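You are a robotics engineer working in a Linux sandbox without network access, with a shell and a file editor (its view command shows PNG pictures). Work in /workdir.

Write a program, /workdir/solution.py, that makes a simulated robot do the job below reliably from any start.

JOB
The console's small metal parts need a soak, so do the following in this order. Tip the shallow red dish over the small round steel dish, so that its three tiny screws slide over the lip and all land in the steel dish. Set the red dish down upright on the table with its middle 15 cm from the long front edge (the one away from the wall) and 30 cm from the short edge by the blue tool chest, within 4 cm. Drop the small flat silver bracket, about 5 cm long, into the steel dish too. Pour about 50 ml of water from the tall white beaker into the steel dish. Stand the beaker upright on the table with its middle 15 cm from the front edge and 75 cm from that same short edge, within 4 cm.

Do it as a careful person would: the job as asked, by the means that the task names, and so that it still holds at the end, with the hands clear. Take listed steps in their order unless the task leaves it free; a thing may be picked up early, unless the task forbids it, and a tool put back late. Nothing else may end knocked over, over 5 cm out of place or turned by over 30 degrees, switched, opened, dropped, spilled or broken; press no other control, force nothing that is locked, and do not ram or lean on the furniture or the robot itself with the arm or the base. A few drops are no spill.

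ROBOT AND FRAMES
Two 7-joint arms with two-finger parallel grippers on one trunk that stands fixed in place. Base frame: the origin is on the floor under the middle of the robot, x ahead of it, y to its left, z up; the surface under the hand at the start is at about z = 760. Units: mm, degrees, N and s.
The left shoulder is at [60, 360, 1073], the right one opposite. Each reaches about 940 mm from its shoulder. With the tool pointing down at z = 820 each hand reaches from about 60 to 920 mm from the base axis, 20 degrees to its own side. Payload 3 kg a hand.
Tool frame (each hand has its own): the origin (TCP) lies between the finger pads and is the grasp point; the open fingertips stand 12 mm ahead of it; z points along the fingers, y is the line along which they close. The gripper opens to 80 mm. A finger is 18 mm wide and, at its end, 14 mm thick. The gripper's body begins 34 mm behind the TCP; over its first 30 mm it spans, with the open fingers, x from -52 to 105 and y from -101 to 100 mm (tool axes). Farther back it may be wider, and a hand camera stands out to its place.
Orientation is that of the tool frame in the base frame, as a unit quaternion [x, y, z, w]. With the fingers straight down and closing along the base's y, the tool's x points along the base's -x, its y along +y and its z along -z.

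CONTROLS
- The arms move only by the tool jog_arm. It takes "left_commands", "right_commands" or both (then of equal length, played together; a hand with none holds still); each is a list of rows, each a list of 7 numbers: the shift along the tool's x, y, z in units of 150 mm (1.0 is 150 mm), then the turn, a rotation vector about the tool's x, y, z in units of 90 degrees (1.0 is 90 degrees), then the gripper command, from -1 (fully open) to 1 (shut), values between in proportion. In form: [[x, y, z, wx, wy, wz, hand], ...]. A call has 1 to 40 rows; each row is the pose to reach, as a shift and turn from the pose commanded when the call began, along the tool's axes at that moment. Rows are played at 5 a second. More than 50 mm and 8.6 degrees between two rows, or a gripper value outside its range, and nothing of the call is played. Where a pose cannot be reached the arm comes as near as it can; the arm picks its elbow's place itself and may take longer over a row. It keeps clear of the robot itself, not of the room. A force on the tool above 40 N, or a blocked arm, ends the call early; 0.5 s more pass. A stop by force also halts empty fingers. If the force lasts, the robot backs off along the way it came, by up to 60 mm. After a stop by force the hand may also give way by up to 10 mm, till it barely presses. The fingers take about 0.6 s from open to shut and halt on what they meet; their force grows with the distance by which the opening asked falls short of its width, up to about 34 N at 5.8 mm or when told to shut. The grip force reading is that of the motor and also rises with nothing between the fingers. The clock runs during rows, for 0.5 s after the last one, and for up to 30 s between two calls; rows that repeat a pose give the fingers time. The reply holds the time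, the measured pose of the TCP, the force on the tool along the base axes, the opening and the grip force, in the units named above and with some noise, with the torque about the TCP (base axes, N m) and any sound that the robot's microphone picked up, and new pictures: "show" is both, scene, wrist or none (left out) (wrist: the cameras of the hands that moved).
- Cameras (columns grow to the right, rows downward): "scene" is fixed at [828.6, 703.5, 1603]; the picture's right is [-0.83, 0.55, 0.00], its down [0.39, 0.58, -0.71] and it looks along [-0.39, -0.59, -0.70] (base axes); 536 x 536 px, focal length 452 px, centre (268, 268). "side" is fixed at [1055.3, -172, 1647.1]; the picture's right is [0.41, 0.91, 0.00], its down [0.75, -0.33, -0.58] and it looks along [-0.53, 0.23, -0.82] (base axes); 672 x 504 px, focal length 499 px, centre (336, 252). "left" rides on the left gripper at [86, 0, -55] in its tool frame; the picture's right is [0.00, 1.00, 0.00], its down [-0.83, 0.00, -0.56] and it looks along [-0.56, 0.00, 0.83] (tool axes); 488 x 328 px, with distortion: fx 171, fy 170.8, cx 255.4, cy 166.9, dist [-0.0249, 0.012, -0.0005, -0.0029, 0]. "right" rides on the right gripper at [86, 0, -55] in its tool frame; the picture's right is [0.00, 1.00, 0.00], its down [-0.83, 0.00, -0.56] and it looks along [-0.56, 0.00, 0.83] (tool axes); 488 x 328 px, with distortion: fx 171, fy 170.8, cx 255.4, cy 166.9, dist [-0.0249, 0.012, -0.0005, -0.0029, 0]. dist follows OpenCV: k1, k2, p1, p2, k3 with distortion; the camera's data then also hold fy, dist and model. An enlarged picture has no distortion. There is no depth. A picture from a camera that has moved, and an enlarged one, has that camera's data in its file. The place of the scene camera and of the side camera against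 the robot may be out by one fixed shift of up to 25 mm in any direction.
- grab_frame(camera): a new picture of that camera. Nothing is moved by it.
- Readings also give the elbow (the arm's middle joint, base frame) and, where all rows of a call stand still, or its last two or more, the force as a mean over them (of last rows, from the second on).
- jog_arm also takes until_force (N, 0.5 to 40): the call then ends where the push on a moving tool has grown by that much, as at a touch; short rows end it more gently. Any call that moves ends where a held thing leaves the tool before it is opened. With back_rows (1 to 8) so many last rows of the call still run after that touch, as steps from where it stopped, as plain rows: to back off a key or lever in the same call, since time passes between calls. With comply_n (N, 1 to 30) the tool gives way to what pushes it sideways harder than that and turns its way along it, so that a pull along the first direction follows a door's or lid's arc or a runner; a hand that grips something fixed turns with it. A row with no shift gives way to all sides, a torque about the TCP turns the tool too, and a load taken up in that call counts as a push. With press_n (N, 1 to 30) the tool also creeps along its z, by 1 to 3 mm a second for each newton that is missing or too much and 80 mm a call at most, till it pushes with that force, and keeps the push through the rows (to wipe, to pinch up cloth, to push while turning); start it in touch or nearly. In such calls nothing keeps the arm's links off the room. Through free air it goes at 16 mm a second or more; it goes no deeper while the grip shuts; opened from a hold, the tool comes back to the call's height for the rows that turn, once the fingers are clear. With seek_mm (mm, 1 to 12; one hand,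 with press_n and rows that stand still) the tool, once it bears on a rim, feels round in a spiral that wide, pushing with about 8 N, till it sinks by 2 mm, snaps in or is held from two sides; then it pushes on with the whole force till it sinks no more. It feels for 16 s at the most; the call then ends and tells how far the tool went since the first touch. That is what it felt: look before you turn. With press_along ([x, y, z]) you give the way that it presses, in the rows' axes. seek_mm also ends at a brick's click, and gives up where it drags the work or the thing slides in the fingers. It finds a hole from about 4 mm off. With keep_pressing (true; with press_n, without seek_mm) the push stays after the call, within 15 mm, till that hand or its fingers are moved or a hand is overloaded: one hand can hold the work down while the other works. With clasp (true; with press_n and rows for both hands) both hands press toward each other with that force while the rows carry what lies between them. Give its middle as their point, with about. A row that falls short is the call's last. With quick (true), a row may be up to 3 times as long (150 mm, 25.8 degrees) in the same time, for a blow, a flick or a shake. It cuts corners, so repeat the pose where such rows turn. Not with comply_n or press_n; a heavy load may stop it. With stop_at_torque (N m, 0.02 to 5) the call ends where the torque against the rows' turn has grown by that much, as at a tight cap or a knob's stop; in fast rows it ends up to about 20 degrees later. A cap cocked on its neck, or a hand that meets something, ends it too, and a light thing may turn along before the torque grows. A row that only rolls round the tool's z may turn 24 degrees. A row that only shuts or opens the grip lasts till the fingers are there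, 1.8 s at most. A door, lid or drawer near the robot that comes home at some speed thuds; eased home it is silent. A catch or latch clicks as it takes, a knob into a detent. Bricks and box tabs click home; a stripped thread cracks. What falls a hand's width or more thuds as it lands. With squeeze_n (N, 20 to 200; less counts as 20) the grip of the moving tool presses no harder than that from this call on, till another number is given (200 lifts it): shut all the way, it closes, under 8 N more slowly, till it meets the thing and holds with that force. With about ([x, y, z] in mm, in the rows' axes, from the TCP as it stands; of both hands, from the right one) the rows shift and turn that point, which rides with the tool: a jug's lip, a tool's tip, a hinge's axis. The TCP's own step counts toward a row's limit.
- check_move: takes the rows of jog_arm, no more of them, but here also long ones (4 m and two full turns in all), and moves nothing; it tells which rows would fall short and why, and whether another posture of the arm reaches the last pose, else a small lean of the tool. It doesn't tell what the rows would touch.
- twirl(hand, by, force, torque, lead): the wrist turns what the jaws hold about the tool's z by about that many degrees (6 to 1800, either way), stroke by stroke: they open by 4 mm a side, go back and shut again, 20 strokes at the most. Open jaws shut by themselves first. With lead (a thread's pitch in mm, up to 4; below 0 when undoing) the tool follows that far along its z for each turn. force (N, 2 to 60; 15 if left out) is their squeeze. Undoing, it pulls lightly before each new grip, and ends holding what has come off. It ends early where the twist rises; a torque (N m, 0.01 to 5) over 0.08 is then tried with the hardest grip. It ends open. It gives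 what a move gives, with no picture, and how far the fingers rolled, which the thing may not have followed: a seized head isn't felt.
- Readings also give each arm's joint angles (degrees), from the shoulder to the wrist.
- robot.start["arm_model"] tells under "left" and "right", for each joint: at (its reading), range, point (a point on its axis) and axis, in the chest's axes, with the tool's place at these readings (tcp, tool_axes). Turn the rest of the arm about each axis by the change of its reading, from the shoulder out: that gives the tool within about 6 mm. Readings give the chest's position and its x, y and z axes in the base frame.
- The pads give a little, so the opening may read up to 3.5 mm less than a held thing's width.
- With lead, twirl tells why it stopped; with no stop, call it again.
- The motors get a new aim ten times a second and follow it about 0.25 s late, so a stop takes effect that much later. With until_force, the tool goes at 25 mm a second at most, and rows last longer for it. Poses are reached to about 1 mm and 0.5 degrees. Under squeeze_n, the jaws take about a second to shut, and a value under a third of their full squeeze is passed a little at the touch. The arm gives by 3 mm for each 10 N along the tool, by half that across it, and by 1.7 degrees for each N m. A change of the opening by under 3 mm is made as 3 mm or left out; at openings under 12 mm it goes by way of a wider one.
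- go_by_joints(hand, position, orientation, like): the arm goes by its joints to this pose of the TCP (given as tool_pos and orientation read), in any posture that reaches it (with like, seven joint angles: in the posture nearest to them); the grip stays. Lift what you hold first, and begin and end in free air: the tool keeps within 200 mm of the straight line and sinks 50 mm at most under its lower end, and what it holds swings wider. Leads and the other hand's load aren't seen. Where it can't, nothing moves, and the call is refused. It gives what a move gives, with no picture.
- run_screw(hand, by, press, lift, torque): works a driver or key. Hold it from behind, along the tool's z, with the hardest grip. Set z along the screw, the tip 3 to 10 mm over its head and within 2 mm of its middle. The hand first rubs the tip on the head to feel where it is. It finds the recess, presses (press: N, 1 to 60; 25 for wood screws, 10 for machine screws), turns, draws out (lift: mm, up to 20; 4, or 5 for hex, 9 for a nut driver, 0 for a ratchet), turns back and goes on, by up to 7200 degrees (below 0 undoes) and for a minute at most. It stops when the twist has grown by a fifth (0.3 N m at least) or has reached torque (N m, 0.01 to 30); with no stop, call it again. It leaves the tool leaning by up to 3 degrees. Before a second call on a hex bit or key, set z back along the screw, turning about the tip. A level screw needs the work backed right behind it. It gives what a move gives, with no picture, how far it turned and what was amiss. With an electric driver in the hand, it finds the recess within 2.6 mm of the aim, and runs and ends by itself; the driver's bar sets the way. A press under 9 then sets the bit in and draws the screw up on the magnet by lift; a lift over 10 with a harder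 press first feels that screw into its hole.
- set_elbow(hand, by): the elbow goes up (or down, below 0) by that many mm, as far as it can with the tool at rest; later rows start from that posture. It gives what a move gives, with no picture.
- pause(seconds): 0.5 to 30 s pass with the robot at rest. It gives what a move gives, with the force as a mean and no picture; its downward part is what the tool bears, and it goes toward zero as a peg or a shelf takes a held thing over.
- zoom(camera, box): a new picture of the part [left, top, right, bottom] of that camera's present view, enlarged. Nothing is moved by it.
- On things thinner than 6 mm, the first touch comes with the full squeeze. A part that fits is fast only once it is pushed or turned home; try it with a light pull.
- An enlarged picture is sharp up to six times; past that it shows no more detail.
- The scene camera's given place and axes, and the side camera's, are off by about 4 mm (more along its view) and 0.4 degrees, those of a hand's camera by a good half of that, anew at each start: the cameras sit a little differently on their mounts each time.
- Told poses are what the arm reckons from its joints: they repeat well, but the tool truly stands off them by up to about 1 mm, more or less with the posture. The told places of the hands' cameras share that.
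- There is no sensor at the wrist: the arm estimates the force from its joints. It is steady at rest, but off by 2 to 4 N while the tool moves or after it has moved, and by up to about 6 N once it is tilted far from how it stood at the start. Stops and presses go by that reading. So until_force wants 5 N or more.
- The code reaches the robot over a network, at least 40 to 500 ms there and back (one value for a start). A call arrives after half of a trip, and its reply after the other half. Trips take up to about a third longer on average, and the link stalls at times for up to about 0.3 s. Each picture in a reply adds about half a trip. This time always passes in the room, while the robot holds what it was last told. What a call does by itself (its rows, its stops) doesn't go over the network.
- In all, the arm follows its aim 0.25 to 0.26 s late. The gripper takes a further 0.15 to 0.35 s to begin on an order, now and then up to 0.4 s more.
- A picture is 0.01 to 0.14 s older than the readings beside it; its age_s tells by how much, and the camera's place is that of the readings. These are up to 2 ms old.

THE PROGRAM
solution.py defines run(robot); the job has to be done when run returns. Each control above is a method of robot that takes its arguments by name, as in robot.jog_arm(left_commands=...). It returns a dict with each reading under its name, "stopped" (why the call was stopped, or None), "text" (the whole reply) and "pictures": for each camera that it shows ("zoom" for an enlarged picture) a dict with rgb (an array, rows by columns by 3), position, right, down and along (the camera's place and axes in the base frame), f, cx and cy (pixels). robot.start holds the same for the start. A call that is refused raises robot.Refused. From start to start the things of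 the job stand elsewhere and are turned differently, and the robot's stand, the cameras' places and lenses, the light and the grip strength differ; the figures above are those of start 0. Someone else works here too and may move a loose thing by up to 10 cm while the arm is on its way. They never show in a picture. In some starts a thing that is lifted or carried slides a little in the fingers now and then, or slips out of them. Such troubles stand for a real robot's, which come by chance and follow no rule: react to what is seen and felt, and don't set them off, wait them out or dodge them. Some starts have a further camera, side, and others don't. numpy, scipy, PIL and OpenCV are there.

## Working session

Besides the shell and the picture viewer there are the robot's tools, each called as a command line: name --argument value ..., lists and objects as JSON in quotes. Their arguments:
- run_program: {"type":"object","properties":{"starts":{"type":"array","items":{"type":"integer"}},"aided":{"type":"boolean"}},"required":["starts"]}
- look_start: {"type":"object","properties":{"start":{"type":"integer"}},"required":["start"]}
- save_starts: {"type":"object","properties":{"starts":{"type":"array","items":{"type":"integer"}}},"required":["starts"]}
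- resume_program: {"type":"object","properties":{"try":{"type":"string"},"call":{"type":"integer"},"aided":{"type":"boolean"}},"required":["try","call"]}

Start 0 reads:
time_s: 0.0
left_tool_pos: [466.0, 257.2, 1150.9]
left_orientation: [0.0, 1.0, 0.0, 0.0]
left_force: [0.0, 0.0, 0.0]
left_torque: [0.0, 0.0, 0.0]
left_opening: 79.9
left_grasp_force: 0.0
left_joint angles: [5.1, -25.5, 7.8, 132.7, 3.6, 72.7, 11.1]
left_elbow: [-3.0, 354.0, 1392.8]
right_tool_pos: [556.6, -178.1, 1097.5]
right_orientation: [0.0, 1.0, 0.0, 0.0]
right_force: [0.0, 0.0, 0.0]
right_torque: [0.0, 0.0, 0.0]
right_opening: 79.9
right_grasp_force: 0.2
right_joint angles: [15.0, -4.3, 5.0, 119.6, 0.4, 64.7, 19.8]
right_elbow: [113.9, -338.1, 1393.9]
chest position: [0.0, -0.1, 1073.1]
chest axes: [[1.0, -0.0002, 0.0], [0.0002, 1.0, 0.0], [0.0, 0.0, 1.0]]
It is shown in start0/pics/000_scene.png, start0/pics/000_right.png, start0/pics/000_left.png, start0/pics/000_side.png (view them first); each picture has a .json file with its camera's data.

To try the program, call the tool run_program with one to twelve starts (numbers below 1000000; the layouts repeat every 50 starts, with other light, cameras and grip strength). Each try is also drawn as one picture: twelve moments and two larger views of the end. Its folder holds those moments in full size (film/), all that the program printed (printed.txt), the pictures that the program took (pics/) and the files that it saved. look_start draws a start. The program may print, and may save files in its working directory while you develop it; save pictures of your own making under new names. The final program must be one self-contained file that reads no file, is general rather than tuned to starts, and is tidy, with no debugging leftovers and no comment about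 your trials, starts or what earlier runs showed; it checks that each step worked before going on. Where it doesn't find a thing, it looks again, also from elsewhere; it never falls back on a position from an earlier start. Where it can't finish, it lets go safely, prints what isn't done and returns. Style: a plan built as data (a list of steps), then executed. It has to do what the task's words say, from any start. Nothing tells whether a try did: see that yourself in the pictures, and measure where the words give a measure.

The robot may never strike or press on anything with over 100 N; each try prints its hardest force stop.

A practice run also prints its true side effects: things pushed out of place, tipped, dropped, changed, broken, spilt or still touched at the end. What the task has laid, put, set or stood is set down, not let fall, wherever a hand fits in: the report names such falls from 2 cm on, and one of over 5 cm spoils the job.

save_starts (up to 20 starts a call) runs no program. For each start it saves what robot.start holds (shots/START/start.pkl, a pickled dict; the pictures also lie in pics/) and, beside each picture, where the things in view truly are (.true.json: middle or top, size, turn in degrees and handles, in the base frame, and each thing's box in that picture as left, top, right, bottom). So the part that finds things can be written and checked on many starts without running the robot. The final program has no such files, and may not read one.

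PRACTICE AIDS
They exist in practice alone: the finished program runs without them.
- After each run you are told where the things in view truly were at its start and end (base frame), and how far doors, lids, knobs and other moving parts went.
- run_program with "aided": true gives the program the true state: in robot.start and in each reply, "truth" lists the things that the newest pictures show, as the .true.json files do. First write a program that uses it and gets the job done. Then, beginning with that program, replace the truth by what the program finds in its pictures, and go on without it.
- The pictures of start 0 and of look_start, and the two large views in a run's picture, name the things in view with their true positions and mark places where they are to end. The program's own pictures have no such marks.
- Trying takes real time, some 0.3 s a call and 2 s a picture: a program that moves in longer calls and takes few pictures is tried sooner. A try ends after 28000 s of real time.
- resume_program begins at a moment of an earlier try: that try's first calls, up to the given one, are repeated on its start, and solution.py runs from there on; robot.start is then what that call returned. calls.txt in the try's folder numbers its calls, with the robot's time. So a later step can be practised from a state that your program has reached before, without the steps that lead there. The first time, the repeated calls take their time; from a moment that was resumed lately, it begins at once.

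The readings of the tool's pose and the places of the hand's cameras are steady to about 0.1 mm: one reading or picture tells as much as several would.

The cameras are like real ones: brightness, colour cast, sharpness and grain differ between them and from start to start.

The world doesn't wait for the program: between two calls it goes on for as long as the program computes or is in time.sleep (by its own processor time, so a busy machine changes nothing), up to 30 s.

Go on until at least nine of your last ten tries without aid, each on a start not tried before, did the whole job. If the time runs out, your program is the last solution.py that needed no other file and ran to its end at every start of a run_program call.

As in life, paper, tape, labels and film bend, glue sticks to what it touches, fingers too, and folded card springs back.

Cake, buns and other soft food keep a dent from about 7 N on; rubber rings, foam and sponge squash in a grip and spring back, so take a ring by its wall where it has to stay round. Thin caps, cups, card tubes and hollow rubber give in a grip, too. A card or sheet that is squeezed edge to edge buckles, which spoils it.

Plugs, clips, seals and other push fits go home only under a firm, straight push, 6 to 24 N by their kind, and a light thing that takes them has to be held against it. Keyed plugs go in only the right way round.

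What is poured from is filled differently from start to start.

```bash
cd /workdir && ls -laR . | head -50 && for f in start0/pics/*.json; do echo $f; cat $f; echo; done; nproc; free -g; python3 -c "import cv2,scipy,numpy;print(cv2.__version__,scipy.__version__,numpy.__version__)"; python3 --version; pip list 2>/dev/null
```

```text
.:
total 16
drwxr-xr-x  4 agent agent 4096 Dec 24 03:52 .
drwxr-xr-x 22 root  root  4096 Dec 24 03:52 ..
drwxr-xr-x  2 agent agent 4096 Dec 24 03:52 pics
drwxr-xr-x  3 agent agent 4096 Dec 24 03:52 start0

./pics:
total 8
drwxr-xr-x 2 agent agent 4096 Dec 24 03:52 .
drwxr-xr-x 4 agent agent 4096 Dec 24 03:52 ..

./start0:
total 12
drwxr-xr-x 3 agent agent 4096 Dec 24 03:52 .
drwxr-xr-x 4 agent agent 4096 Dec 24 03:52 ..
drwxr-xr-x 2 agent agent 4096 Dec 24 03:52 pics

./start0/pics:
total 1608
drwxr-xr-x 2 agent agent   4096 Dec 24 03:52 .
drwxr-xr-x 3 agent agent   4096 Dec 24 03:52 ..
-rw-r--r-- 1 agent agent    272 Jan  1  1970 000_left.json
-rw-r--r-- 1 agent agent 268288 Jan  1  1970 000_left.png
-rw-r--r-- 1 agent agent    275 Jan  1  1970 000_right.json
-rw-r--r-- 1 agent agent 276052 Jan  1  1970 000_right.png
-rw-r--r-- 1 agent agent    196 Jan  1  1970 000_scene.json
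-rw-r--r-- 1 agent agent 458374 Jan  1  1970 000_scene.png
-rw-r--r-- 1 agent agent    196 Jan  1  1970 000_side.json
-rw-r--r-- 1 agent agent 610939 Jan  1  1970 000_side.png
start0/pics/000_left.json
{"position": [381.1, 257.6, 1206.3], "right": [-0.0004, 1.0, -0.0013], "down": [0.826, 0.0011, 0.5637], "along": [0.5637, -0.0008, -0.826], "f": 171.0, "cx": 255.4, "cy": 166.9, "fy": 170.8, "dist": [-0.0249, 0.012, -0.0005, -0.0029, 0], "model": "radial", "age_s": 0.027}
start0/pics/000_right.json
{"position": [471.3, -178.2, 1152.0], "right": [-0.0003, 1.0, -0.0007], "down": [0.8263, 0.0006, 0.5633], "along": [0.5633, -0.0004, -0.8263], "f": 171.0, "cx": 255.4, "cy": 166.9, "fy": 170.8, "dist": [-0.0249, 0.012, -0.0005, -0.0029, 0], "model": "radial", "age_s": 0.039}
start0/pics/000_scene.json
{"position": [828.6, 703.5, 1603.0], "right": [-0.8341, 0.5516, 0.0], "down": [0.3868, 0.5849, -0.7129], "along": [-0.3933, -0.5947, -0.7012], "f": 452.5, "cx": 268.0, "cy": 268.0, "age_s": 0.072}
start0/pics/000_side.json
{"position": [1055.3, -172.0, 1647.1], "right": [0.4053, 0.9142, 0.0], "down": [0.7469, -0.3311, -0.5766], "along": [-0.5271, 0.2337, -0.817], "f": 498.8, "cx": 336.0, "cy": 252.0, "age_s": 0.086}
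2
               total        used        free      shared  buff/cache   available
Mem:               3           0           3           0           0           3
Swap:              0           0           0
4.12.0 1.16.1 2.3.5
Python 3.13.15
```

View /workdir/start0/pics/000_scene.png

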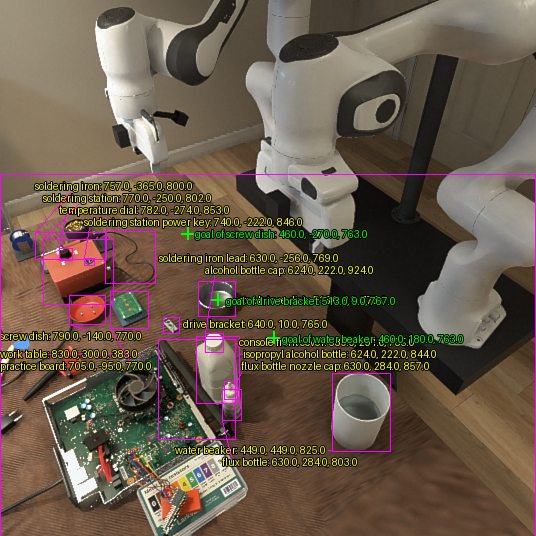

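View /workdir/start0/pics/000_side.png

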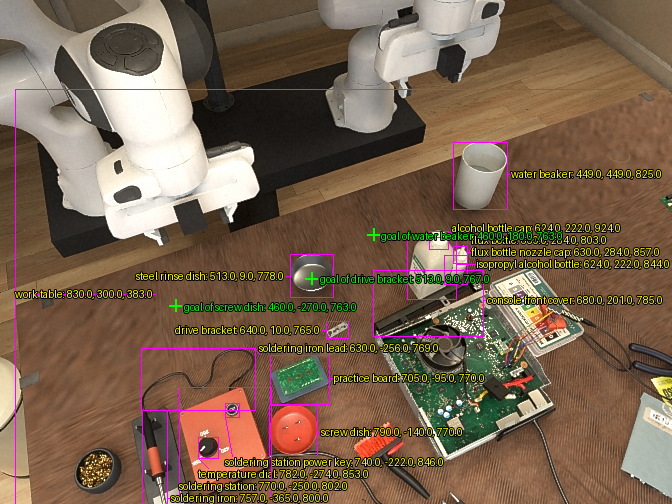

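View /workdir/start0/pics/000_left.png

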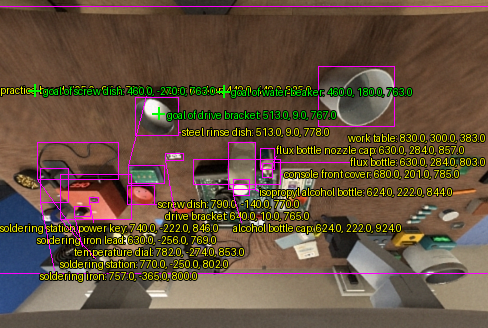

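View /workdir/start0/pics/000_right.png

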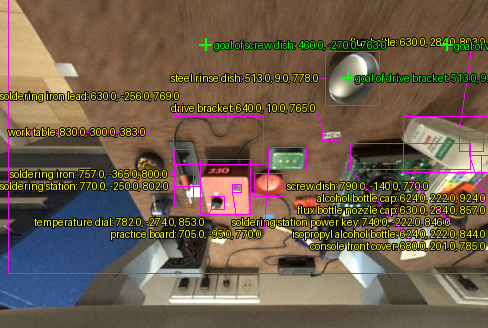

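save_starts --starts '[0,1,2,3,4,5,6,7,8,9,10,11,12,13,14,15,16,17,18,19]'

```text
shots/0: start.pkl, pics/000_scene.true.json, pics/000_right.true.json, pics/000_left.true.json, pics/000_side.true.json
shots/1: start.pkl, pics/000_scene.true.json, pics/000_right.true.json, pics/000_left.true.json, pics/000_side.true.json
shots/2: start.pkl, pics/000_scene.true.json, pics/000_right.true.json, pics/000_left.true.json, pics/000_side.true.json
shots/3: start.pkl, pics/000_scene.true.json, pics/000_right.true.json, pics/000_left.true.json, pics/000_side.true.json
shots/4: start.pkl, pics/000_scene.true.json, pics/000_right.true.json, pics/000_left.true.json, pics/000_side.true.json
shots/5: start.pkl, pics/000_scene.true.json, pics/000_right.true.json, pics/000_left.true.json, pics/000_side.true.json
shots/6: start.pkl, pics/000_scene.true.json, pics/000_right.true.json, pics/000_left.true.json, pics/000_side.true.json
shots/7: start.pkl, pics/000_scene.true.json, pics/000_right.true.json, pics/000_left.true.json, pics/000_side.true.json
shots/8: start.pkl, pics/000_scene.true.json, pics/000_right.true.json, pics/000_left.true.json, pics/000_side.true.json
shots/9: start.pkl, pics/000_scene.true.json, pics/000_right.true.json, pics/000_left.true.json, pics/000_side.true.json
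shots/10: start.pkl, pics/000_scene.true.json, pics/000_right.true.json, pics/000_left.true.json, pics/000_side.true.json
shots/11: start.pkl, pics/000_scene.true.json, pics/000_right.true.json, pics/000_left.true.json, pics/000_side.true.json
shots/12: start.pkl, pics/000_scene.true.json, pics/000_right.true.json, pics/000_left.true.json, pics/000_side.true.json
shots/13: start.pkl, pics/000_scene.true.json, pics/000_right.true.json, pics/000_left.true.json, pics/000_side.true.json
shots/14: start.pkl, pics/000_scene.true.json, pics/000_right.true.json, pics/000_left.true.json, pics/000_side.true.json
shots/15: start.pkl, pics/000_scene.true.json, pics/000_right.true.json, pics/000_left.true.json, pics/000_side.true.json
shots/16: start.pkl, pics/000_scene.true.json, pics/000_right.true.json, pics/000_left.true.json, pics/000_side.true.json
shots/17: start.pkl, pics/000_scene.true.json, pics/000_right.true.json, pics/000_left.true.json, pics/000_side.true.json
shots/18: start.pkl, pics/000_scene.true.json, pics/000_right.true.json, pics/000_left.true.json, pics/000_side.true.json
shots/19: start.pkl, pics/000_scene.true.json, pics/000_right.true.json, pics/000_left.true.json, pics/000_side.true.json
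```

```bash
cd /workdir && ls -R shots/0; cat shots/0/pics/000_side.true.json; echo; python3 -c "
import pickle
d=pickle.load(open('shots/0/start.pkl','rb'))
for k,v in d.items():
    if k=='pictures':
        for c,p in v.items():
            print(c,{a:(b.shape if a=='rgb' else b) for a,b in p.items()})
    else: print(k,':',v)
"
```

```text
shots/0:
pics
start.pkl

shots/0/pics:
000_left.json
000_left.png
000_left.true.json
000_right.json
000_right.png
000_right.true.json
000_scene.json
000_scene.png
000_scene.true.json
000_side.json
000_side.png
000_side.true.json
{"time_s": 0.0, "things": [{"name": "screw dish", "centre": [790.0, -140.0, 770.0], "size": [84.0, 82.0, 19.0], "yaw": -90.0, "tilt": 0, "foot_top_z": [760.0, 779.0], "box": [269, 405, 317, 455]}, {"name": "steel rinse dish", "centre": [513.0, 9.0, 778.0], "size": [90.0, 88.0, 35.0], "yaw": -165.0, "tilt": 0, "foot_top_z": [760.0, 795.0], "box": [290, 254, 333, 297]}, {"name": "work table", "centre": [830.0, 300.0, 383.0], "size": [1750.0, 1030.0, 767.0], "yaw": -90.0, "tilt": 0, "foot_top_z": [0.0, 767.0], "box": [15, 89, 672, 504]}, {"name": "drive bracket", "centre": [640.0, 10.0, 765.0], "size": [44.0, 14.0, 10.0], "yaw": -82.0, "tilt": 0, "foot_top_z": [760.0, 770.0], "box": [326, 321, 348, 338]}, {"name": "water beaker", "centre": [449.0, 449.0, 825.0], "size": [96.0, 94.0, 130.0], "yaw": -136.0, "tilt": 0, "foot_top_z": [760.0, 890.0], "box": [453, 142, 507, 209]}, {"name": "alcohol bottle cap", "centre": [624.0, 222.0, 924.0], "size": [32.0, 32.0, 16.0], "yaw": -89.0, "tilt": 0, "foot_top_z": [916.0, 932.0], "box": [429, 231, 448, 249]}, {"name": "soldering station power key", "centre": [740.0, -222.0, 846.0], "handles": [[740.0, -222.0, 847.0]], "moves": "slides", "axis": [0.0, 0.0, -1.0], "now":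 -0.0, "shut_open": [0.0, 2.0], "box": [225, 403, 239, 417]}, {"name": "flux bottle nozzle cap", "centre": [630.0, 284.0, 857.0], "size": [27.0, 27.0, 39.0], "yaw": -90.0, "tilt": 0, "foot_top_z": [838.0, 877.0], "box": [453, 246, 467, 263]}, {"name": "soldering iron lead", "centre": [630.0, -256.0, 769.0], "corners": [[698.0, -218.0, 800.0], [614.0, -167.0, 762.0], [605.0, -348.0, 764.0], [662.0, -365.0, 798.0]], "top_z": 800.0, "box": [141, 348, 255, 410]}, {"name": "temperature dial", "centre": [782.0, -274.0, 853.0], "handles": [[782.0, -274.0, 855.0]], "moves": "turns", "axis": [0.0, 0.0, -1.0], "pivot": [782.0, -274.0, 850.0], "now": -120.0, "shut_open": [-120.0, 120.0], "box": [198, 437, 218, 458]}, {"name": "isopropyl alcohol bottle", "centre": [624.0, 222.0, 844.0], "size": [62.0, 62.0, 169.0], "yaw": -89.0, "tilt": 0, "foot_top_z": [760.0, 929.0], "box": [407, 237, 456, 299]}, {"name": "practice board", "centre": [705.0, -95.0, 770.0], "size": [96.0, 64.0, 20.0], "yaw": -90.0, "tilt": 0, "foot_top_z": [760.0, 780.0], "box": [270, 355, 329, 404]}, {"name": "soldering station", "centre": [770.0, -250.0, 802.0], "size": [110.0, 125.0, 84.0], "yaw": -90.0, "tilt": 0, "foot_top_z": [760.0, 844.0], "box": [179, 387, 271, 497]}, {"name": "flux bottle", "centre": [630.0, 284.0, 803.0], "size": [35.0, 35.0, 86.0], "yaw": -90.0, "tilt": 0, "foot_top_z": [760.0, 846.0], "box": [444, 255, 467, 284]}, {"name": "soldering iron", "centre": [757.0, -365.0, 800.0], "size": [190.0, 21.0, 21.0], "yaw": 0.0, "tilt": 1, "foot_top_z": [788.0, 811.0], "box": [142, 410, 167, 504]}, {"name": "console front cover", "centre": [680.0, 201.0, 785.0], "size": [257.0, 60.0, 50.0], "yaw": -90.0, "tilt": 0, "foot_top_z": [760.0, 810.0], "box": [373, 270, 483, 336]}]}
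stopped : None
text : time_s: 0.0
left_tool_pos: [466.0, 257.2, 1150.9]
left_orientation: [0.0, 1.0, 0.0, 0.0]
left_force: [0.0, 0.0, 0.0]
left_torque: [0.0, 0.0, 0.0]
left_opening: 79.9
left_grasp_force: 0.0
left_joint angles: [5.1, -25.5, 7.8, 132.7, 3.6, 72.7, 11.1]
left_elbow: [-3.0, 354.0, 1392.8]
right_tool_pos: [556.6, -178.1, 1097.5]
right_orientation: [0.0, 1.0, 0.0, 0.0]
right_force: [0.0, 0.0, 0.0]
right_torque: [0.0, 0.0, 0.0]
right_opening: 79.9
right_grasp_force: 0.2
right_joint angles: [15.0, -4.3, 5.0, 119.6, 0.4, 64.7, 19.8]
right_elbow: [113.9, -338.1, 1393.9]
chest position: [0.0, -0.1, 1073.1]
chest axes: [[1.0, -0.0002, 0.0], [0.0002, 1.0, 0.0], [0.0, 0.0, 1.0]]
time_s : 0.0
left_tool_pos : [466.0, 257.2, 1150.9]
left_orientation : [0.0, 1.0, 0.0, 0.0]
left_force : [0.0, 0.0, 0.0]
left_torque : [0.0, 0.0, 0.0]
left_opening : 79.9
left_grasp_force : 0.0
left_joint angles : [5.1, -25.5, 7.8, 132.7, 3.6, 72.7, 11.1]
left_elbow : [-3.0, 354.0, 1392.8]
right_tool_pos : [556.6, -178.1, 1097.5]
right_orientation : [0.0, 1.0, 0.0, 0.0]
right_force : [0.0, 0.0, 0.0]
right_torque : [0.0, 0.0, 0.0]
right_opening : 79.9
right_grasp_force : 0.2
right_joint angles : [15.0, -4.3, 5.0, 119.6, 0.4, 64.7, 19.8]
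right_elbow : [113.9, -338.1, 1393.9]
chest position : [0.0, -0.1, 1073.1]
chest axes : [[1.0, -0.0002, 0.0], [0.0002, 1.0, 0.0], [0.0, 0.0, 1.0]]
scene {'position': array([ 828.6,  703.5, 1603. ]), 'right': array([-0.8341,  0.5516,  0.    ]), 'down': array([ 0.3868,  0.5849, -0.7129]), 'along': array([-0.3933, -0.5947, -0.7012]), 'f': 452.5, 'cx': 268.0, 'cy': 268.0, 'age_s': 0.072, 'rgb': (536, 536, 3)}
right {'position': array([ 471.3, -178.2, 1152. ]), 'right': array([-3.e-04,  1.e+00, -7.e-04]), 'down': array([8.263e-01, 6.000e-04, 5.633e-01]), 'along': array([ 5.633e-01, -4.000e-04, -8.263e-01]), 'f': 171.0, 'cx': 255.4, 'cy': 166.9, 'fy': 170.8, 'dist': array([-0.0249,  0.012 , -0.0005, -0.0029,  0.    ]), 'model': 'radial', 'age_s': 0.039, 'rgb': (328, 488, 3)}
left {'position': array([ 381.1,  257.6, 1206.3]), 'right': array([-4.0e-04,  1.0e+00, -1.3e-03]), 'down': array([0.826 , 0.0011, 0.5637]), 'along': array([ 5.637e-01, -8.000e-04, -8.260e-01]), 'f': 171.0, 'cx': 255.4, 'cy': 166.9, 'fy': 170.8, 'dist': array([-0.0249,  0.012 , -0.0005, -0.0029,  0.    ]), 'model': 'radial', 'age_s': 0.027, 'rgb': (328, 488, 3)}
side {'position': array([1055.3, -172. , 1647.1]), 'right': array([0.4053, 0.9142, 0.    ]), 'down': array([ 0.7469, -0.3311, -0.5766]), 'along': array([-0.5271,  0.2337, -0.817 ]), 'f': 498.8, 'cx': 336.0, 'cy': 252.0, 'age_s': 0.086, 'rgb': (504, 672, 3)}
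arm_model : {'left': {'at': [5.06, -25.55, 7.82, 132.66, 3.55, 72.7, 11.07], 'range': [[-164.0, 164.0], [-99.0, 99.0], [-164.0, 164.0], [6.0, 174.0], [-164.0, 164.0], [-33.0, 179.0], [-209.0, 119.0]], 'point': [[60.0, 360.0, 0.0], [60.0, 360.0, 0.0], [-75.8, 372.0, 285.1], [-3.3, 354.3, 320.4], [379.6, 274.2, 284.9], [379.6, 274.2, 284.9], [466.0, 257.3, 177.9]], 'axis': [[0.0, 0.0, -1.0], [0.0882, 0.9961, 0.0], [0.4296, -0.038, -0.9022], [0.2096, 0.976, 0.0587], [-0.9371, 0.1834, 0.2971], [0.1919, 0.9814, -0.0005], [-0.0002, 0.0006, 1.0]], 'slides': [False, False, False, False, False, False, False], 'tcp': [466.0, 257.2, 77.9], 'tool_axes': [[-1.0, -0.0001, -0.0002], [-0.0001, 1.0, -0.0006], [0.0002, -0.0006, -1.0]]}, 'right': {'at': [15.02, -4.27, 4.99, 119.57, 0.42, 64.68, 19.83], 'range': [[-164.0, 164.0], [-99.0, 99.0], [-164.0, 164.0], [6.0, 174.0], [-164.0, 164.0], [-33.0, 179.0], [-209.0, 119.0]], 'point': [[60.0, -360.0, 0.0], [60.0, -360.0, 0.0], [37.3, -366.1, 315.1], [114.6, -337.9, 321.2], [474.1, -207.6, 231.6], [474.1, -207.6, 231.6], [556.9, -177.8, 124.6]], 'axis': [[0.0, 0.0, 1.0], [-0.2592, 0.9658, 0.0], [-0.072, -0.0193, 0.9972], [-0.3421, 0.9396, -0.0065], [0.8504, 0.3066, -0.4276], [-0.3391, 0.9407, 0.0002], [0.0001, 0.0002, -1.0]], 'slides': [False, False, False, False, False, False, False], 'tcp': [556.9, -177.8, 24.6], 'tool_axes': [[-1.0, 0.0001, -0.0001], [0.0001, 1.0, 0.0002], [0.0001, 0.0002, -1.0]]}}
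```

save_starts --starts '[20,21,22,23,24,25,26,27,28,29,30,31,32,33,34,35,36,37,38,39]'

```text
shots/20: start.pkl, pics/000_scene.true.json, pics/000_right.true.json, pics/000_left.true.json, pics/000_side.true.json
shots/21: start.pkl, pics/000_scene.true.json, pics/000_right.true.json, pics/000_left.true.json, pics/000_side.true.json
shots/22: start.pkl, pics/000_scene.true.json, pics/000_right.true.json, pics/000_left.true.json, pics/000_side.true.json
shots/23: start.pkl, pics/000_scene.true.json, pics/000_right.true.json, pics/000_left.true.json, pics/000_side.true.json
shots/24: start.pkl, pics/000_scene.true.json, pics/000_right.true.json, pics/000_left.true.json, pics/000_side.true.json
shots/25: start.pkl, pics/000_scene.true.json, pics/000_right.true.json, pics/000_left.true.json, pics/000_side.true.json
shots/26: start.pkl, pics/000_scene.true.json, pics/000_right.true.json, pics/000_left.true.json, pics/000_side.true.json
shots/27: start.pkl, pics/000_scene.true.json, pics/000_right.true.json, pics/000_left.true.json, pics/000_side.true.json
shots/28: start.pkl, pics/000_scene.true.json, pics/000_right.true.json, pics/000_left.true.json, pics/000_side.true.json
shots/29: start.pkl, pics/000_scene.true.json, pics/000_right.true.json, pics/000_left.true.json, pics/000_side.true.json
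shots/30: start.pkl, pics/000_scene.true.json, pics/000_right.true.json, pics/000_left.true.json, pics/000_side.true.json
shots/31: start.pkl, pics/000_scene.true.json, pics/000_right.true.json, pics/000_left.true.json, pics/000_side.true.json
shots/32: start.pkl, pics/000_scene.true.json, pics/000_right.true.json, pics/000_left.true.json, pics/000_side.true.json
shots/33: start.pkl, pics/000_scene.true.json, pics/000_right.true.json, pics/000_left.true.json, pics/000_side.true.json
shots/34: start.pkl, pics/000_scene.true.json, pics/000_right.true.json, pics/000_left.true.json, pics/000_side.true.json
shots/35: start.pkl, pics/000_scene.true.json, pics/000_right.true.json, pics/000_left.true.json, pics/000_side.true.json
shots/36: start.pkl, pics/000_scene.true.json, pics/000_right.true.json, pics/000_left.true.json, pics/000_side.true.json
shots/37: start.pkl, pics/000_scene.true.json, pics/000_right.true.json, pics/000_left.true.json, pics/000_side.true.json
shots/38: start.pkl, pics/000_scene.true.json, pics/000_right.true.json, pics/000_left.true.json, pics/000_side.true.json
shots/39: start.pkl, pics/000_scene.true.json, pics/000_right.true.json, pics/000_left.true.json, pics/000_side.true.json
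```

```bash
cd /workdir && cat > tt.py <<'E'
import json,glob,pickle,os,sys
def truth(s):
    T={}
    for f in glob.glob(f'shots/{s}/pics/*.true.json'):
        for t in json.load(open(f))['things']: T[t['name']]=t
    return T
if __name__=='__main__':
  names=set()
  for s in sorted(map(int,os.listdir('shots'))):
    T=truth(s); names|=set(T)
    d=pickle.load(open(f'shots/{s}/start.pkl','rb'))
    o=f'{s:2d} '
    for n in ['work table','screw dish','steel rinse dish','drive bracket','water beaker']:
        t=T.get(n)
        o+= f"| {n.split()[-2][:5]} {[int(v) for v in t['centre']]} {int(t['yaw'])} " if t else '| none'
    print(o,list(d['pictures'])[3:],d['left_tool_pos'],d['right_tool_pos'],d['chest position'])
  print(names)
E
python3 tt.py
```

```text
 0 | work [830, 300, 383] -90 | screw [790, -140, 770] -90 | rinse [513, 9, 778] -165 | drive [640, 10, 765] -82 | water [449, 449, 825] -136  ['side'] [466.0, 257.2, 1150.9] [556.6, -178.1, 1097.5] [0.0, -0.1, 1073.1]
 1 | work [780, 300, 383] -90 | screw [740, -140, 770] -90 | rinse [416, -113, 778] -66 | drive [537, 66, 765] -129 | water [371, 91, 825] 7  ['side'] [608.4, 137.1, 1137.3] [512.0, -297.2, 1176.1] [0.1, -0.0, 1073.0]
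 2 | work [780, 300, 383] -90 | screw [740, -140, 770] -90 | rinse [439, -37, 778] -45 | drive [631, -8, 765] -34 | water [369, 123, 825] -83  ['side'] [548.2, 201.5, 1088.0] [506.5, -294.4, 1113.8] [0.1, -0.1, 1073.0]
 3 | work [830, 250, 383] -90 | screw [790, -190, 770] -90 | rinse [498, -122, 778] 6 | drive [603, 24, 765] -162 | water [430, 433, 825] 66  ['side'] [556.7, 153.0, 1080.6] [496.0, -215.3, 1134.8] [0.1, -0.1, 1072.9]
 4 | work [780, 250, 383] -90 | screw [740, -190, 770] -90 | rinse [392, -146, 778] -146 | drive [608, -58, 765] 51 | water [396, 420, 825] 25  ['side'] [626.9, 240.0, 1136.8] [490.6, -225.1, 1177.2] [-0.0, -0.0, 1073.1]
 5 | work [780, 300, 383] -90 | screw [740, -140, 770] -90 | rinse [407, -46, 778] -42 | drive [587, -22, 765] -77 | water [415, 198, 825] 151  ['side'] [504.8, 180.3, 1169.5] [490.3, -250.9, 1164.3] [0.0, 0.1, 1072.9]
 6 | work [780, 300, 383] -90 | screw [740, -140, 770] -90 | rinse [402, 22, 778] -73 | drive [660, -1, 765] 3 | water [477, 453, 825] 105  ['side'] [572.2, 293.9, 1178.5] [601.5, -170.1, 1100.9] [0.2, -0.0, 1072.8]
 7 | work [780, 350, 383] -90 | screw [740, -90, 770] -90 | rinse [445, 53, 778] -121 | drive [586, 31, 765] -89 | water [449, 514, 825] 143  ['side'] [493.0, 260.8, 1151.7] [549.8, -100.0, 1079.4] [-0.2, 0.1, 1073.0]
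 8 | work [780, 350, 383] -90 | screw [740, -90, 770] -90 | rinse [448, -33, 778] -112 | drive [638, 92, 765] 9 | water [456, 430, 825] -92  ['side'] [486.3, 270.1, 1148.1] [625.2, -145.6, 1143.6] [0.2, -0.1, 1072.9]
 9 | work [780, 250, 383] -90 | screw [740, -190, 770] -90 | rinse [387, -135, 778] -5 | drive [577, -21, 765] -159 | water [323, 273, 825] 168  ['side'] [556.7, 89.9, 1173.4] [536.4, -372.2, 1136.2] [-0.1, 0.0, 1073.0]
10 | work [830, 250, 383] -90 | screw [790, -190, 770] -90 | rinse [540, -52, 778] -32 | drive [650, -53, 765] -166 | water [381, 134, 825] 112  ['side'] [522.7, 134.5, 1092.2] [587.8, -318.3, 1171.8] [0.1, -0.1, 1073.0]
11 | work [780, 350, 383] -90 | screw [740, -90, 770] -90 | rinse [386, -33, 778] 169 | drive [619, 50, 765] 59 | water [453, 351, 825] -109  ['side'] [487.6, 190.3, 1145.1] [529.3, -230.5, 1133.5] [-0.0, -0.0, 1073.0]
12 | work [780, 300, 383] -90 | screw [740, -140, 770] -90 | rinse [418, 26, 778] -146 | drive [588, -18, 765] -53 | water [324, 399, 825] 174  ['side'] [505.3, 198.4, 1154.1] [515.6, -201.1, 1085.0] [-0.1, 0.1, 1073.0]
13 | work [880, 200, 383] -90 | screw [840, -240, 770] -90 | rinse [502, -210, 778] 20 | drive [730, -78, 765] 94 | water [416, 429, 825] -128  ['side'] [656.5, 218.6, 1139.7] [535.9, -400.9, 1133.3] [-0.0, -0.0, 1073.0]
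14 | work [780, 300, 383] -90 | screw [740, -140, 770] -90 | rinse [523, -26, 778] -121 | drive [531, 80, 765] 139 | water [391, 465, 825] -119  ['side'] [580.9, 260.1, 1131.5] [610.1, -167.8, 1124.4] [0.1, -0.2, 1072.9]
15 | work [780, 250, 383] -90 | screw [740, -190, 770] -90 | rinse [389, -155, 778] -24 | drive [531, -27, 765] 64 | water [425, 194, 825] -163  ['side'] [549.4, 116.1, 1157.5] [442.5, -350.2, 1152.9] [0.1, 0.0, 1073.0]
16 | work [830, 300, 383] -90 | screw [790, -140, 770] -90 | rinse [581, -50, 778] 3 | drive [664, 18, 765] -66 | water [444, 395, 825] 168  ['side'] [572.2, 184.8, 1173.6] [497.9, -196.2, 1122.8] [-0.1, -0.0, 1073.2]
17 | work [830, 300, 383] -90 | screw [790, -140, 770] -90 | rinse [578, -64, 778] 29 | drive [653, 35, 765] 70 | water [495, 271, 825] 42  ['side'] [608.2, 295.5, 1141.0] [511.9, -201.0, 1181.9] [-0.1, 0.1, 1073.0]
18 | work [780, 300, 383] -90 | screw [740, -140, 770] -90 | rinse [451, -37, 778] -74 | drive [566, -25, 765] 67 | water [381, 196, 825] 45  ['side'] [496.8, 212.2, 1126.3] [591.6, -227.0, 1099.1] [-0.0, -0.0, 1073.0]
19 | work [780, 300, 383] -90 | screw [740, -140, 770] -90 | rinse [421, -93, 778] 157 | drive [641, -11, 765] 129 | water [436, 370, 825] -127  ['side'] [543.5, 197.9, 1079.9] [488.4, -228.2, 1107.6] [-0.1, -0.1, 1072.9]
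20 | work [780, 300, 383] -90 | screw [740, -140, 770] -90 | rinse [373, -63, 778] 79 | drive [618, 9, 765] -17 | water [471, 493, 825] -12  ['side'] [562.5, 292.9, 1171.2] [522.5, -149.6, 1078.0] [-0.0, 0.0, 1073.0]
21 | work [830, 250, 383] -90 | screw [790, -190, 770] -90 | rinse [487, -28, 778] -157 | drive [653, -32, 765] 180 | water [601, 365, 825] 40  ['side'] [621.7, 246.3, 1162.7] [562.0, -306.1, 1077.8] [-0.0, -0.0, 1072.9]
22 | work [780, 300, 383] -90 | screw [740, -140, 770] -90 | rinse [419, 8, 778] 101 | drive [574, -2, 765] 176 | water [542, 434, 825] 40  ['side'] [527.2, 278.3, 1130.9] [526.4, -246.2, 1117.7] [0.0, -0.1, 1072.8]
23 | work [730, 300, 383] -90 | screw [690, -140, 770] -90 | rinse [395, -53, 778] 55 | drive [496, 26, 765] -39 | water [412, 197, 825] 82  ['side'] [500.2, 160.5, 1135.8] [588.4, -243.0, 1146.9] [-0.1, 0.1, 1073.0]
24 | work [730, 300, 383] -90 | screw [690, -140, 770] -90 | rinse [300, -86, 778] 79 | drive [521, 32, 765] 9 | water [345, 454, 825] -155  ['side'] [495.1, 182.3, 1182.4] [484.2, -244.1, 1163.3] [-0.0, -0.1, 1073.0]
25 | work [730, 350, 383] -90 | screw [690, -90, 770] -90 | rinse [345, -15, 778] 152 | drive [586, 30, 765] 177 | water [371, 496, 825] 123  ['side'] [489.3, 326.6, 1098.6] [510.2, -198.5, 1077.6] [-0.0, -0.1, 1073.1]
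26 | work [730, 350, 383] -90 | screw [690, -90, 770] -90 | rinse [371, 86, 778] -135 | drive [552, 87, 765] 125 | water [285, 514, 825] -6  ['side'] [441.3, 313.7, 1077.6] [622.7, -125.7, 1076.8] [-0.0, 0.1, 1073.2]
27 | work [780, 350, 383] -90 | screw [740, -90, 770] -90 | rinse [386, 5, 778] 89 | drive [595, 59, 765] 130 | water [452, 285, 825] 71  ['side'] [563.9, 360.7, 1168.7] [587.4, -187.6, 1085.9] [0.0, 0.1, 1073.1]
28 | work [780, 250, 383] -90 | screw [740, -190, 770] -90 | rinse [413, -127, 778] 12 | drive [548, 50, 765] 15 | water [381, 137, 825] -144  ['side'] [683.5, 129.4, 1144.2] [517.2, -312.6, 1112.4] [0.1, 0.1, 1073.0]
29 | work [880, 300, 383] -90 | screw [840, -140, 770] -90 | rinse [482, -29, 778] 87 | drive [685, 32, 765] 81 | water [418, 317, 825] -52  ['side'] [517.4, 249.6, 1169.3] [514.0, -213.4, 1135.6] [0.1, 0.1, 1073.3]
30 | work [830, 250, 383] -90 | screw [790, -190, 770] -90 | rinse [436, -154, 778] -142 | drive [673, -58, 765] 118 | water [478, 469, 825] -133  ['side'] [657.0, 155.2, 1123.7] [544.2, -326.1, 1158.7] [-0.1, -0.2, 1072.8]
31 | work [780, 300, 383] -90 | screw [740, -140, 770] -90 | rinse [350, -70, 778] -96 | drive [590, 4, 765] 147 | water [457, 458, 825] 102  ['side'] [504.3, 247.5, 1100.4] [569.2, -185.8, 1078.6] [-0.0, 0.0, 1072.8]
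32 | work [780, 250, 383] -90 | screw [740, -190, 770] -90 | rinse [391, -21, 778] -176 | drive [602, -21, 765] 159 | water [452, 187, 825] 22  ['side'] [620.5, 174.5, 1142.1] [547.7, -347.5, 1137.4] [-0.0, -0.1, 1072.8]
33 | work [780, 300, 383] -90 | screw [740, -140, 770] -90 | rinse [525, -53, 778] -4 | drive [567, 67, 765] 91 | water [330, 316, 825] 97  ['side'] [636.2, 238.9, 1134.3] [536.6, -287.7, 1077.9] [-0.0, 0.1, 1073.0]
34 | work [730, 300, 383] -90 | screw [690, -140, 770] -90 | rinse [330, -23, 778] -29 | drive [554, -1, 765] -11 | water [383, 353, 825] -39  ['side'] [521.3, 234.4, 1098.3] [593.9, -271.8, 1131.7] [0.0, -0.1, 1073.0]
35 | work [780, 300, 383] -90 | screw [740, -140, 770] -90 | rinse [540, -16, 778] 125 | drive [656, 15, 765] -16 | water [486, 383, 825] -96  ['side'] [563.4, 282.3, 1153.8] [527.5, -180.1, 1150.9] [0.0, 0.0, 1072.9]
36 | work [830, 300, 383] -90 | screw [790, -140, 770] -90 | rinse [556, -66, 778] 53 | drive [674, 5, 765] -165 | water [554, 81, 825] 42  ['side'] [614.6, 191.7, 1132.2] [433.6, -276.9, 1127.7] [0.0, -0.0, 1072.9]
37 | work [730, 350, 383] -90 | screw [690, -90, 770] -90 | rinse [440, 44, 778] 112 | drive [542, 48, 765] 156 | water [269, 350, 825] -109  ['side'] [535.9, 290.3, 1135.0] [590.5, -185.7, 1122.1] [-0.0, 0.1, 1073.2]
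38 | work [830, 300, 383] -90 | screw [790, -140, 770] -90 | rinse [514, 33, 778] 36 | drive [665, 5, 765] 156 | water [417, 415, 825] 44  ['side'] [486.4, 226.6, 1097.3] [551.0, -253.3, 1135.9] [-0.0, 0.1, 1073.0]
39 | work [730, 300, 383] -90 | screw [690, -140, 770] -90 | rinse [459, -30, 778] 139 | drive [519, 91, 765] 63 | water [478, 518, 825] -34  ['side'] [490.7, 221.0, 1079.1] [528.4, -139.5, 1129.0] [0.0, -0.0, 1073.2]
{'screw dish', 'water beaker', 'isopropyl alcohol bottle', 'flux bottle', 'black jumper wire', 'red jumper wire', 'soldering iron lead', 'soldering iron', 'practice board', 'flux bottle nozzle cap', 'blue jumper wire', 'soldering iron stand', 'yellow jumper wire', 'brown jumper wire', 'cooling fan rotor', 'brass wool', 'console front cover', 'soldering station', 'alcohol bottle cap', 'soldering station power key', 'green jumper wire', 'steel rinse dish', 'orange jumper wire', 'work table', 'temperature dial', 'drive bracket'}
```

```bash
cd /workdir && mkdir -p v && cat > mont.py <<'E'
import pickle,sys,cv2,numpy as np
def load(s): return pickle.load(open(f'shots/{s}/start.pkl','rb'))
def grid(ims,nc):
    h=max(i.shape[0] for i in ims); w=max(i.shape[1] for i in ims)
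    nr=(len(ims)+nc-1)//nc
    o=np.zeros((nr*h,nc*w,3),np.uint8)
    for k,i in enumerate(ims): o[k//nc*h:k//nc*h+i.shape[0],k%nc*w:k%nc*w+i.shape[1]]=i
    return o
def save(n,im): cv2.imwrite(n,im[...,::-1])
if __name__=='__main__':
    d=load(0)
    for c in d['pictures']:
        im=d['pictures'][c]['rgb']; k=3 if c in('left','right') else 2
        save(f'v/s0_{c}.png',cv2.resize(im,None,fx=k,fy=k,interpolation=cv2.INTER_CUBIC))
    save('v/scenes.png',grid([load(s)['pictures']['scene']['rgb'] for s in range(1,10)],3))
    save('v/sides.png',grid([load(s)['pictures']['side']['rgb'] for s in range(1,10)],3))
    save('v/rights.png',grid([load(s)['pictures']['right']['rgb'] for s in range(1,13)],3))
E
python3 mont.py
```

```text
(no output)
```

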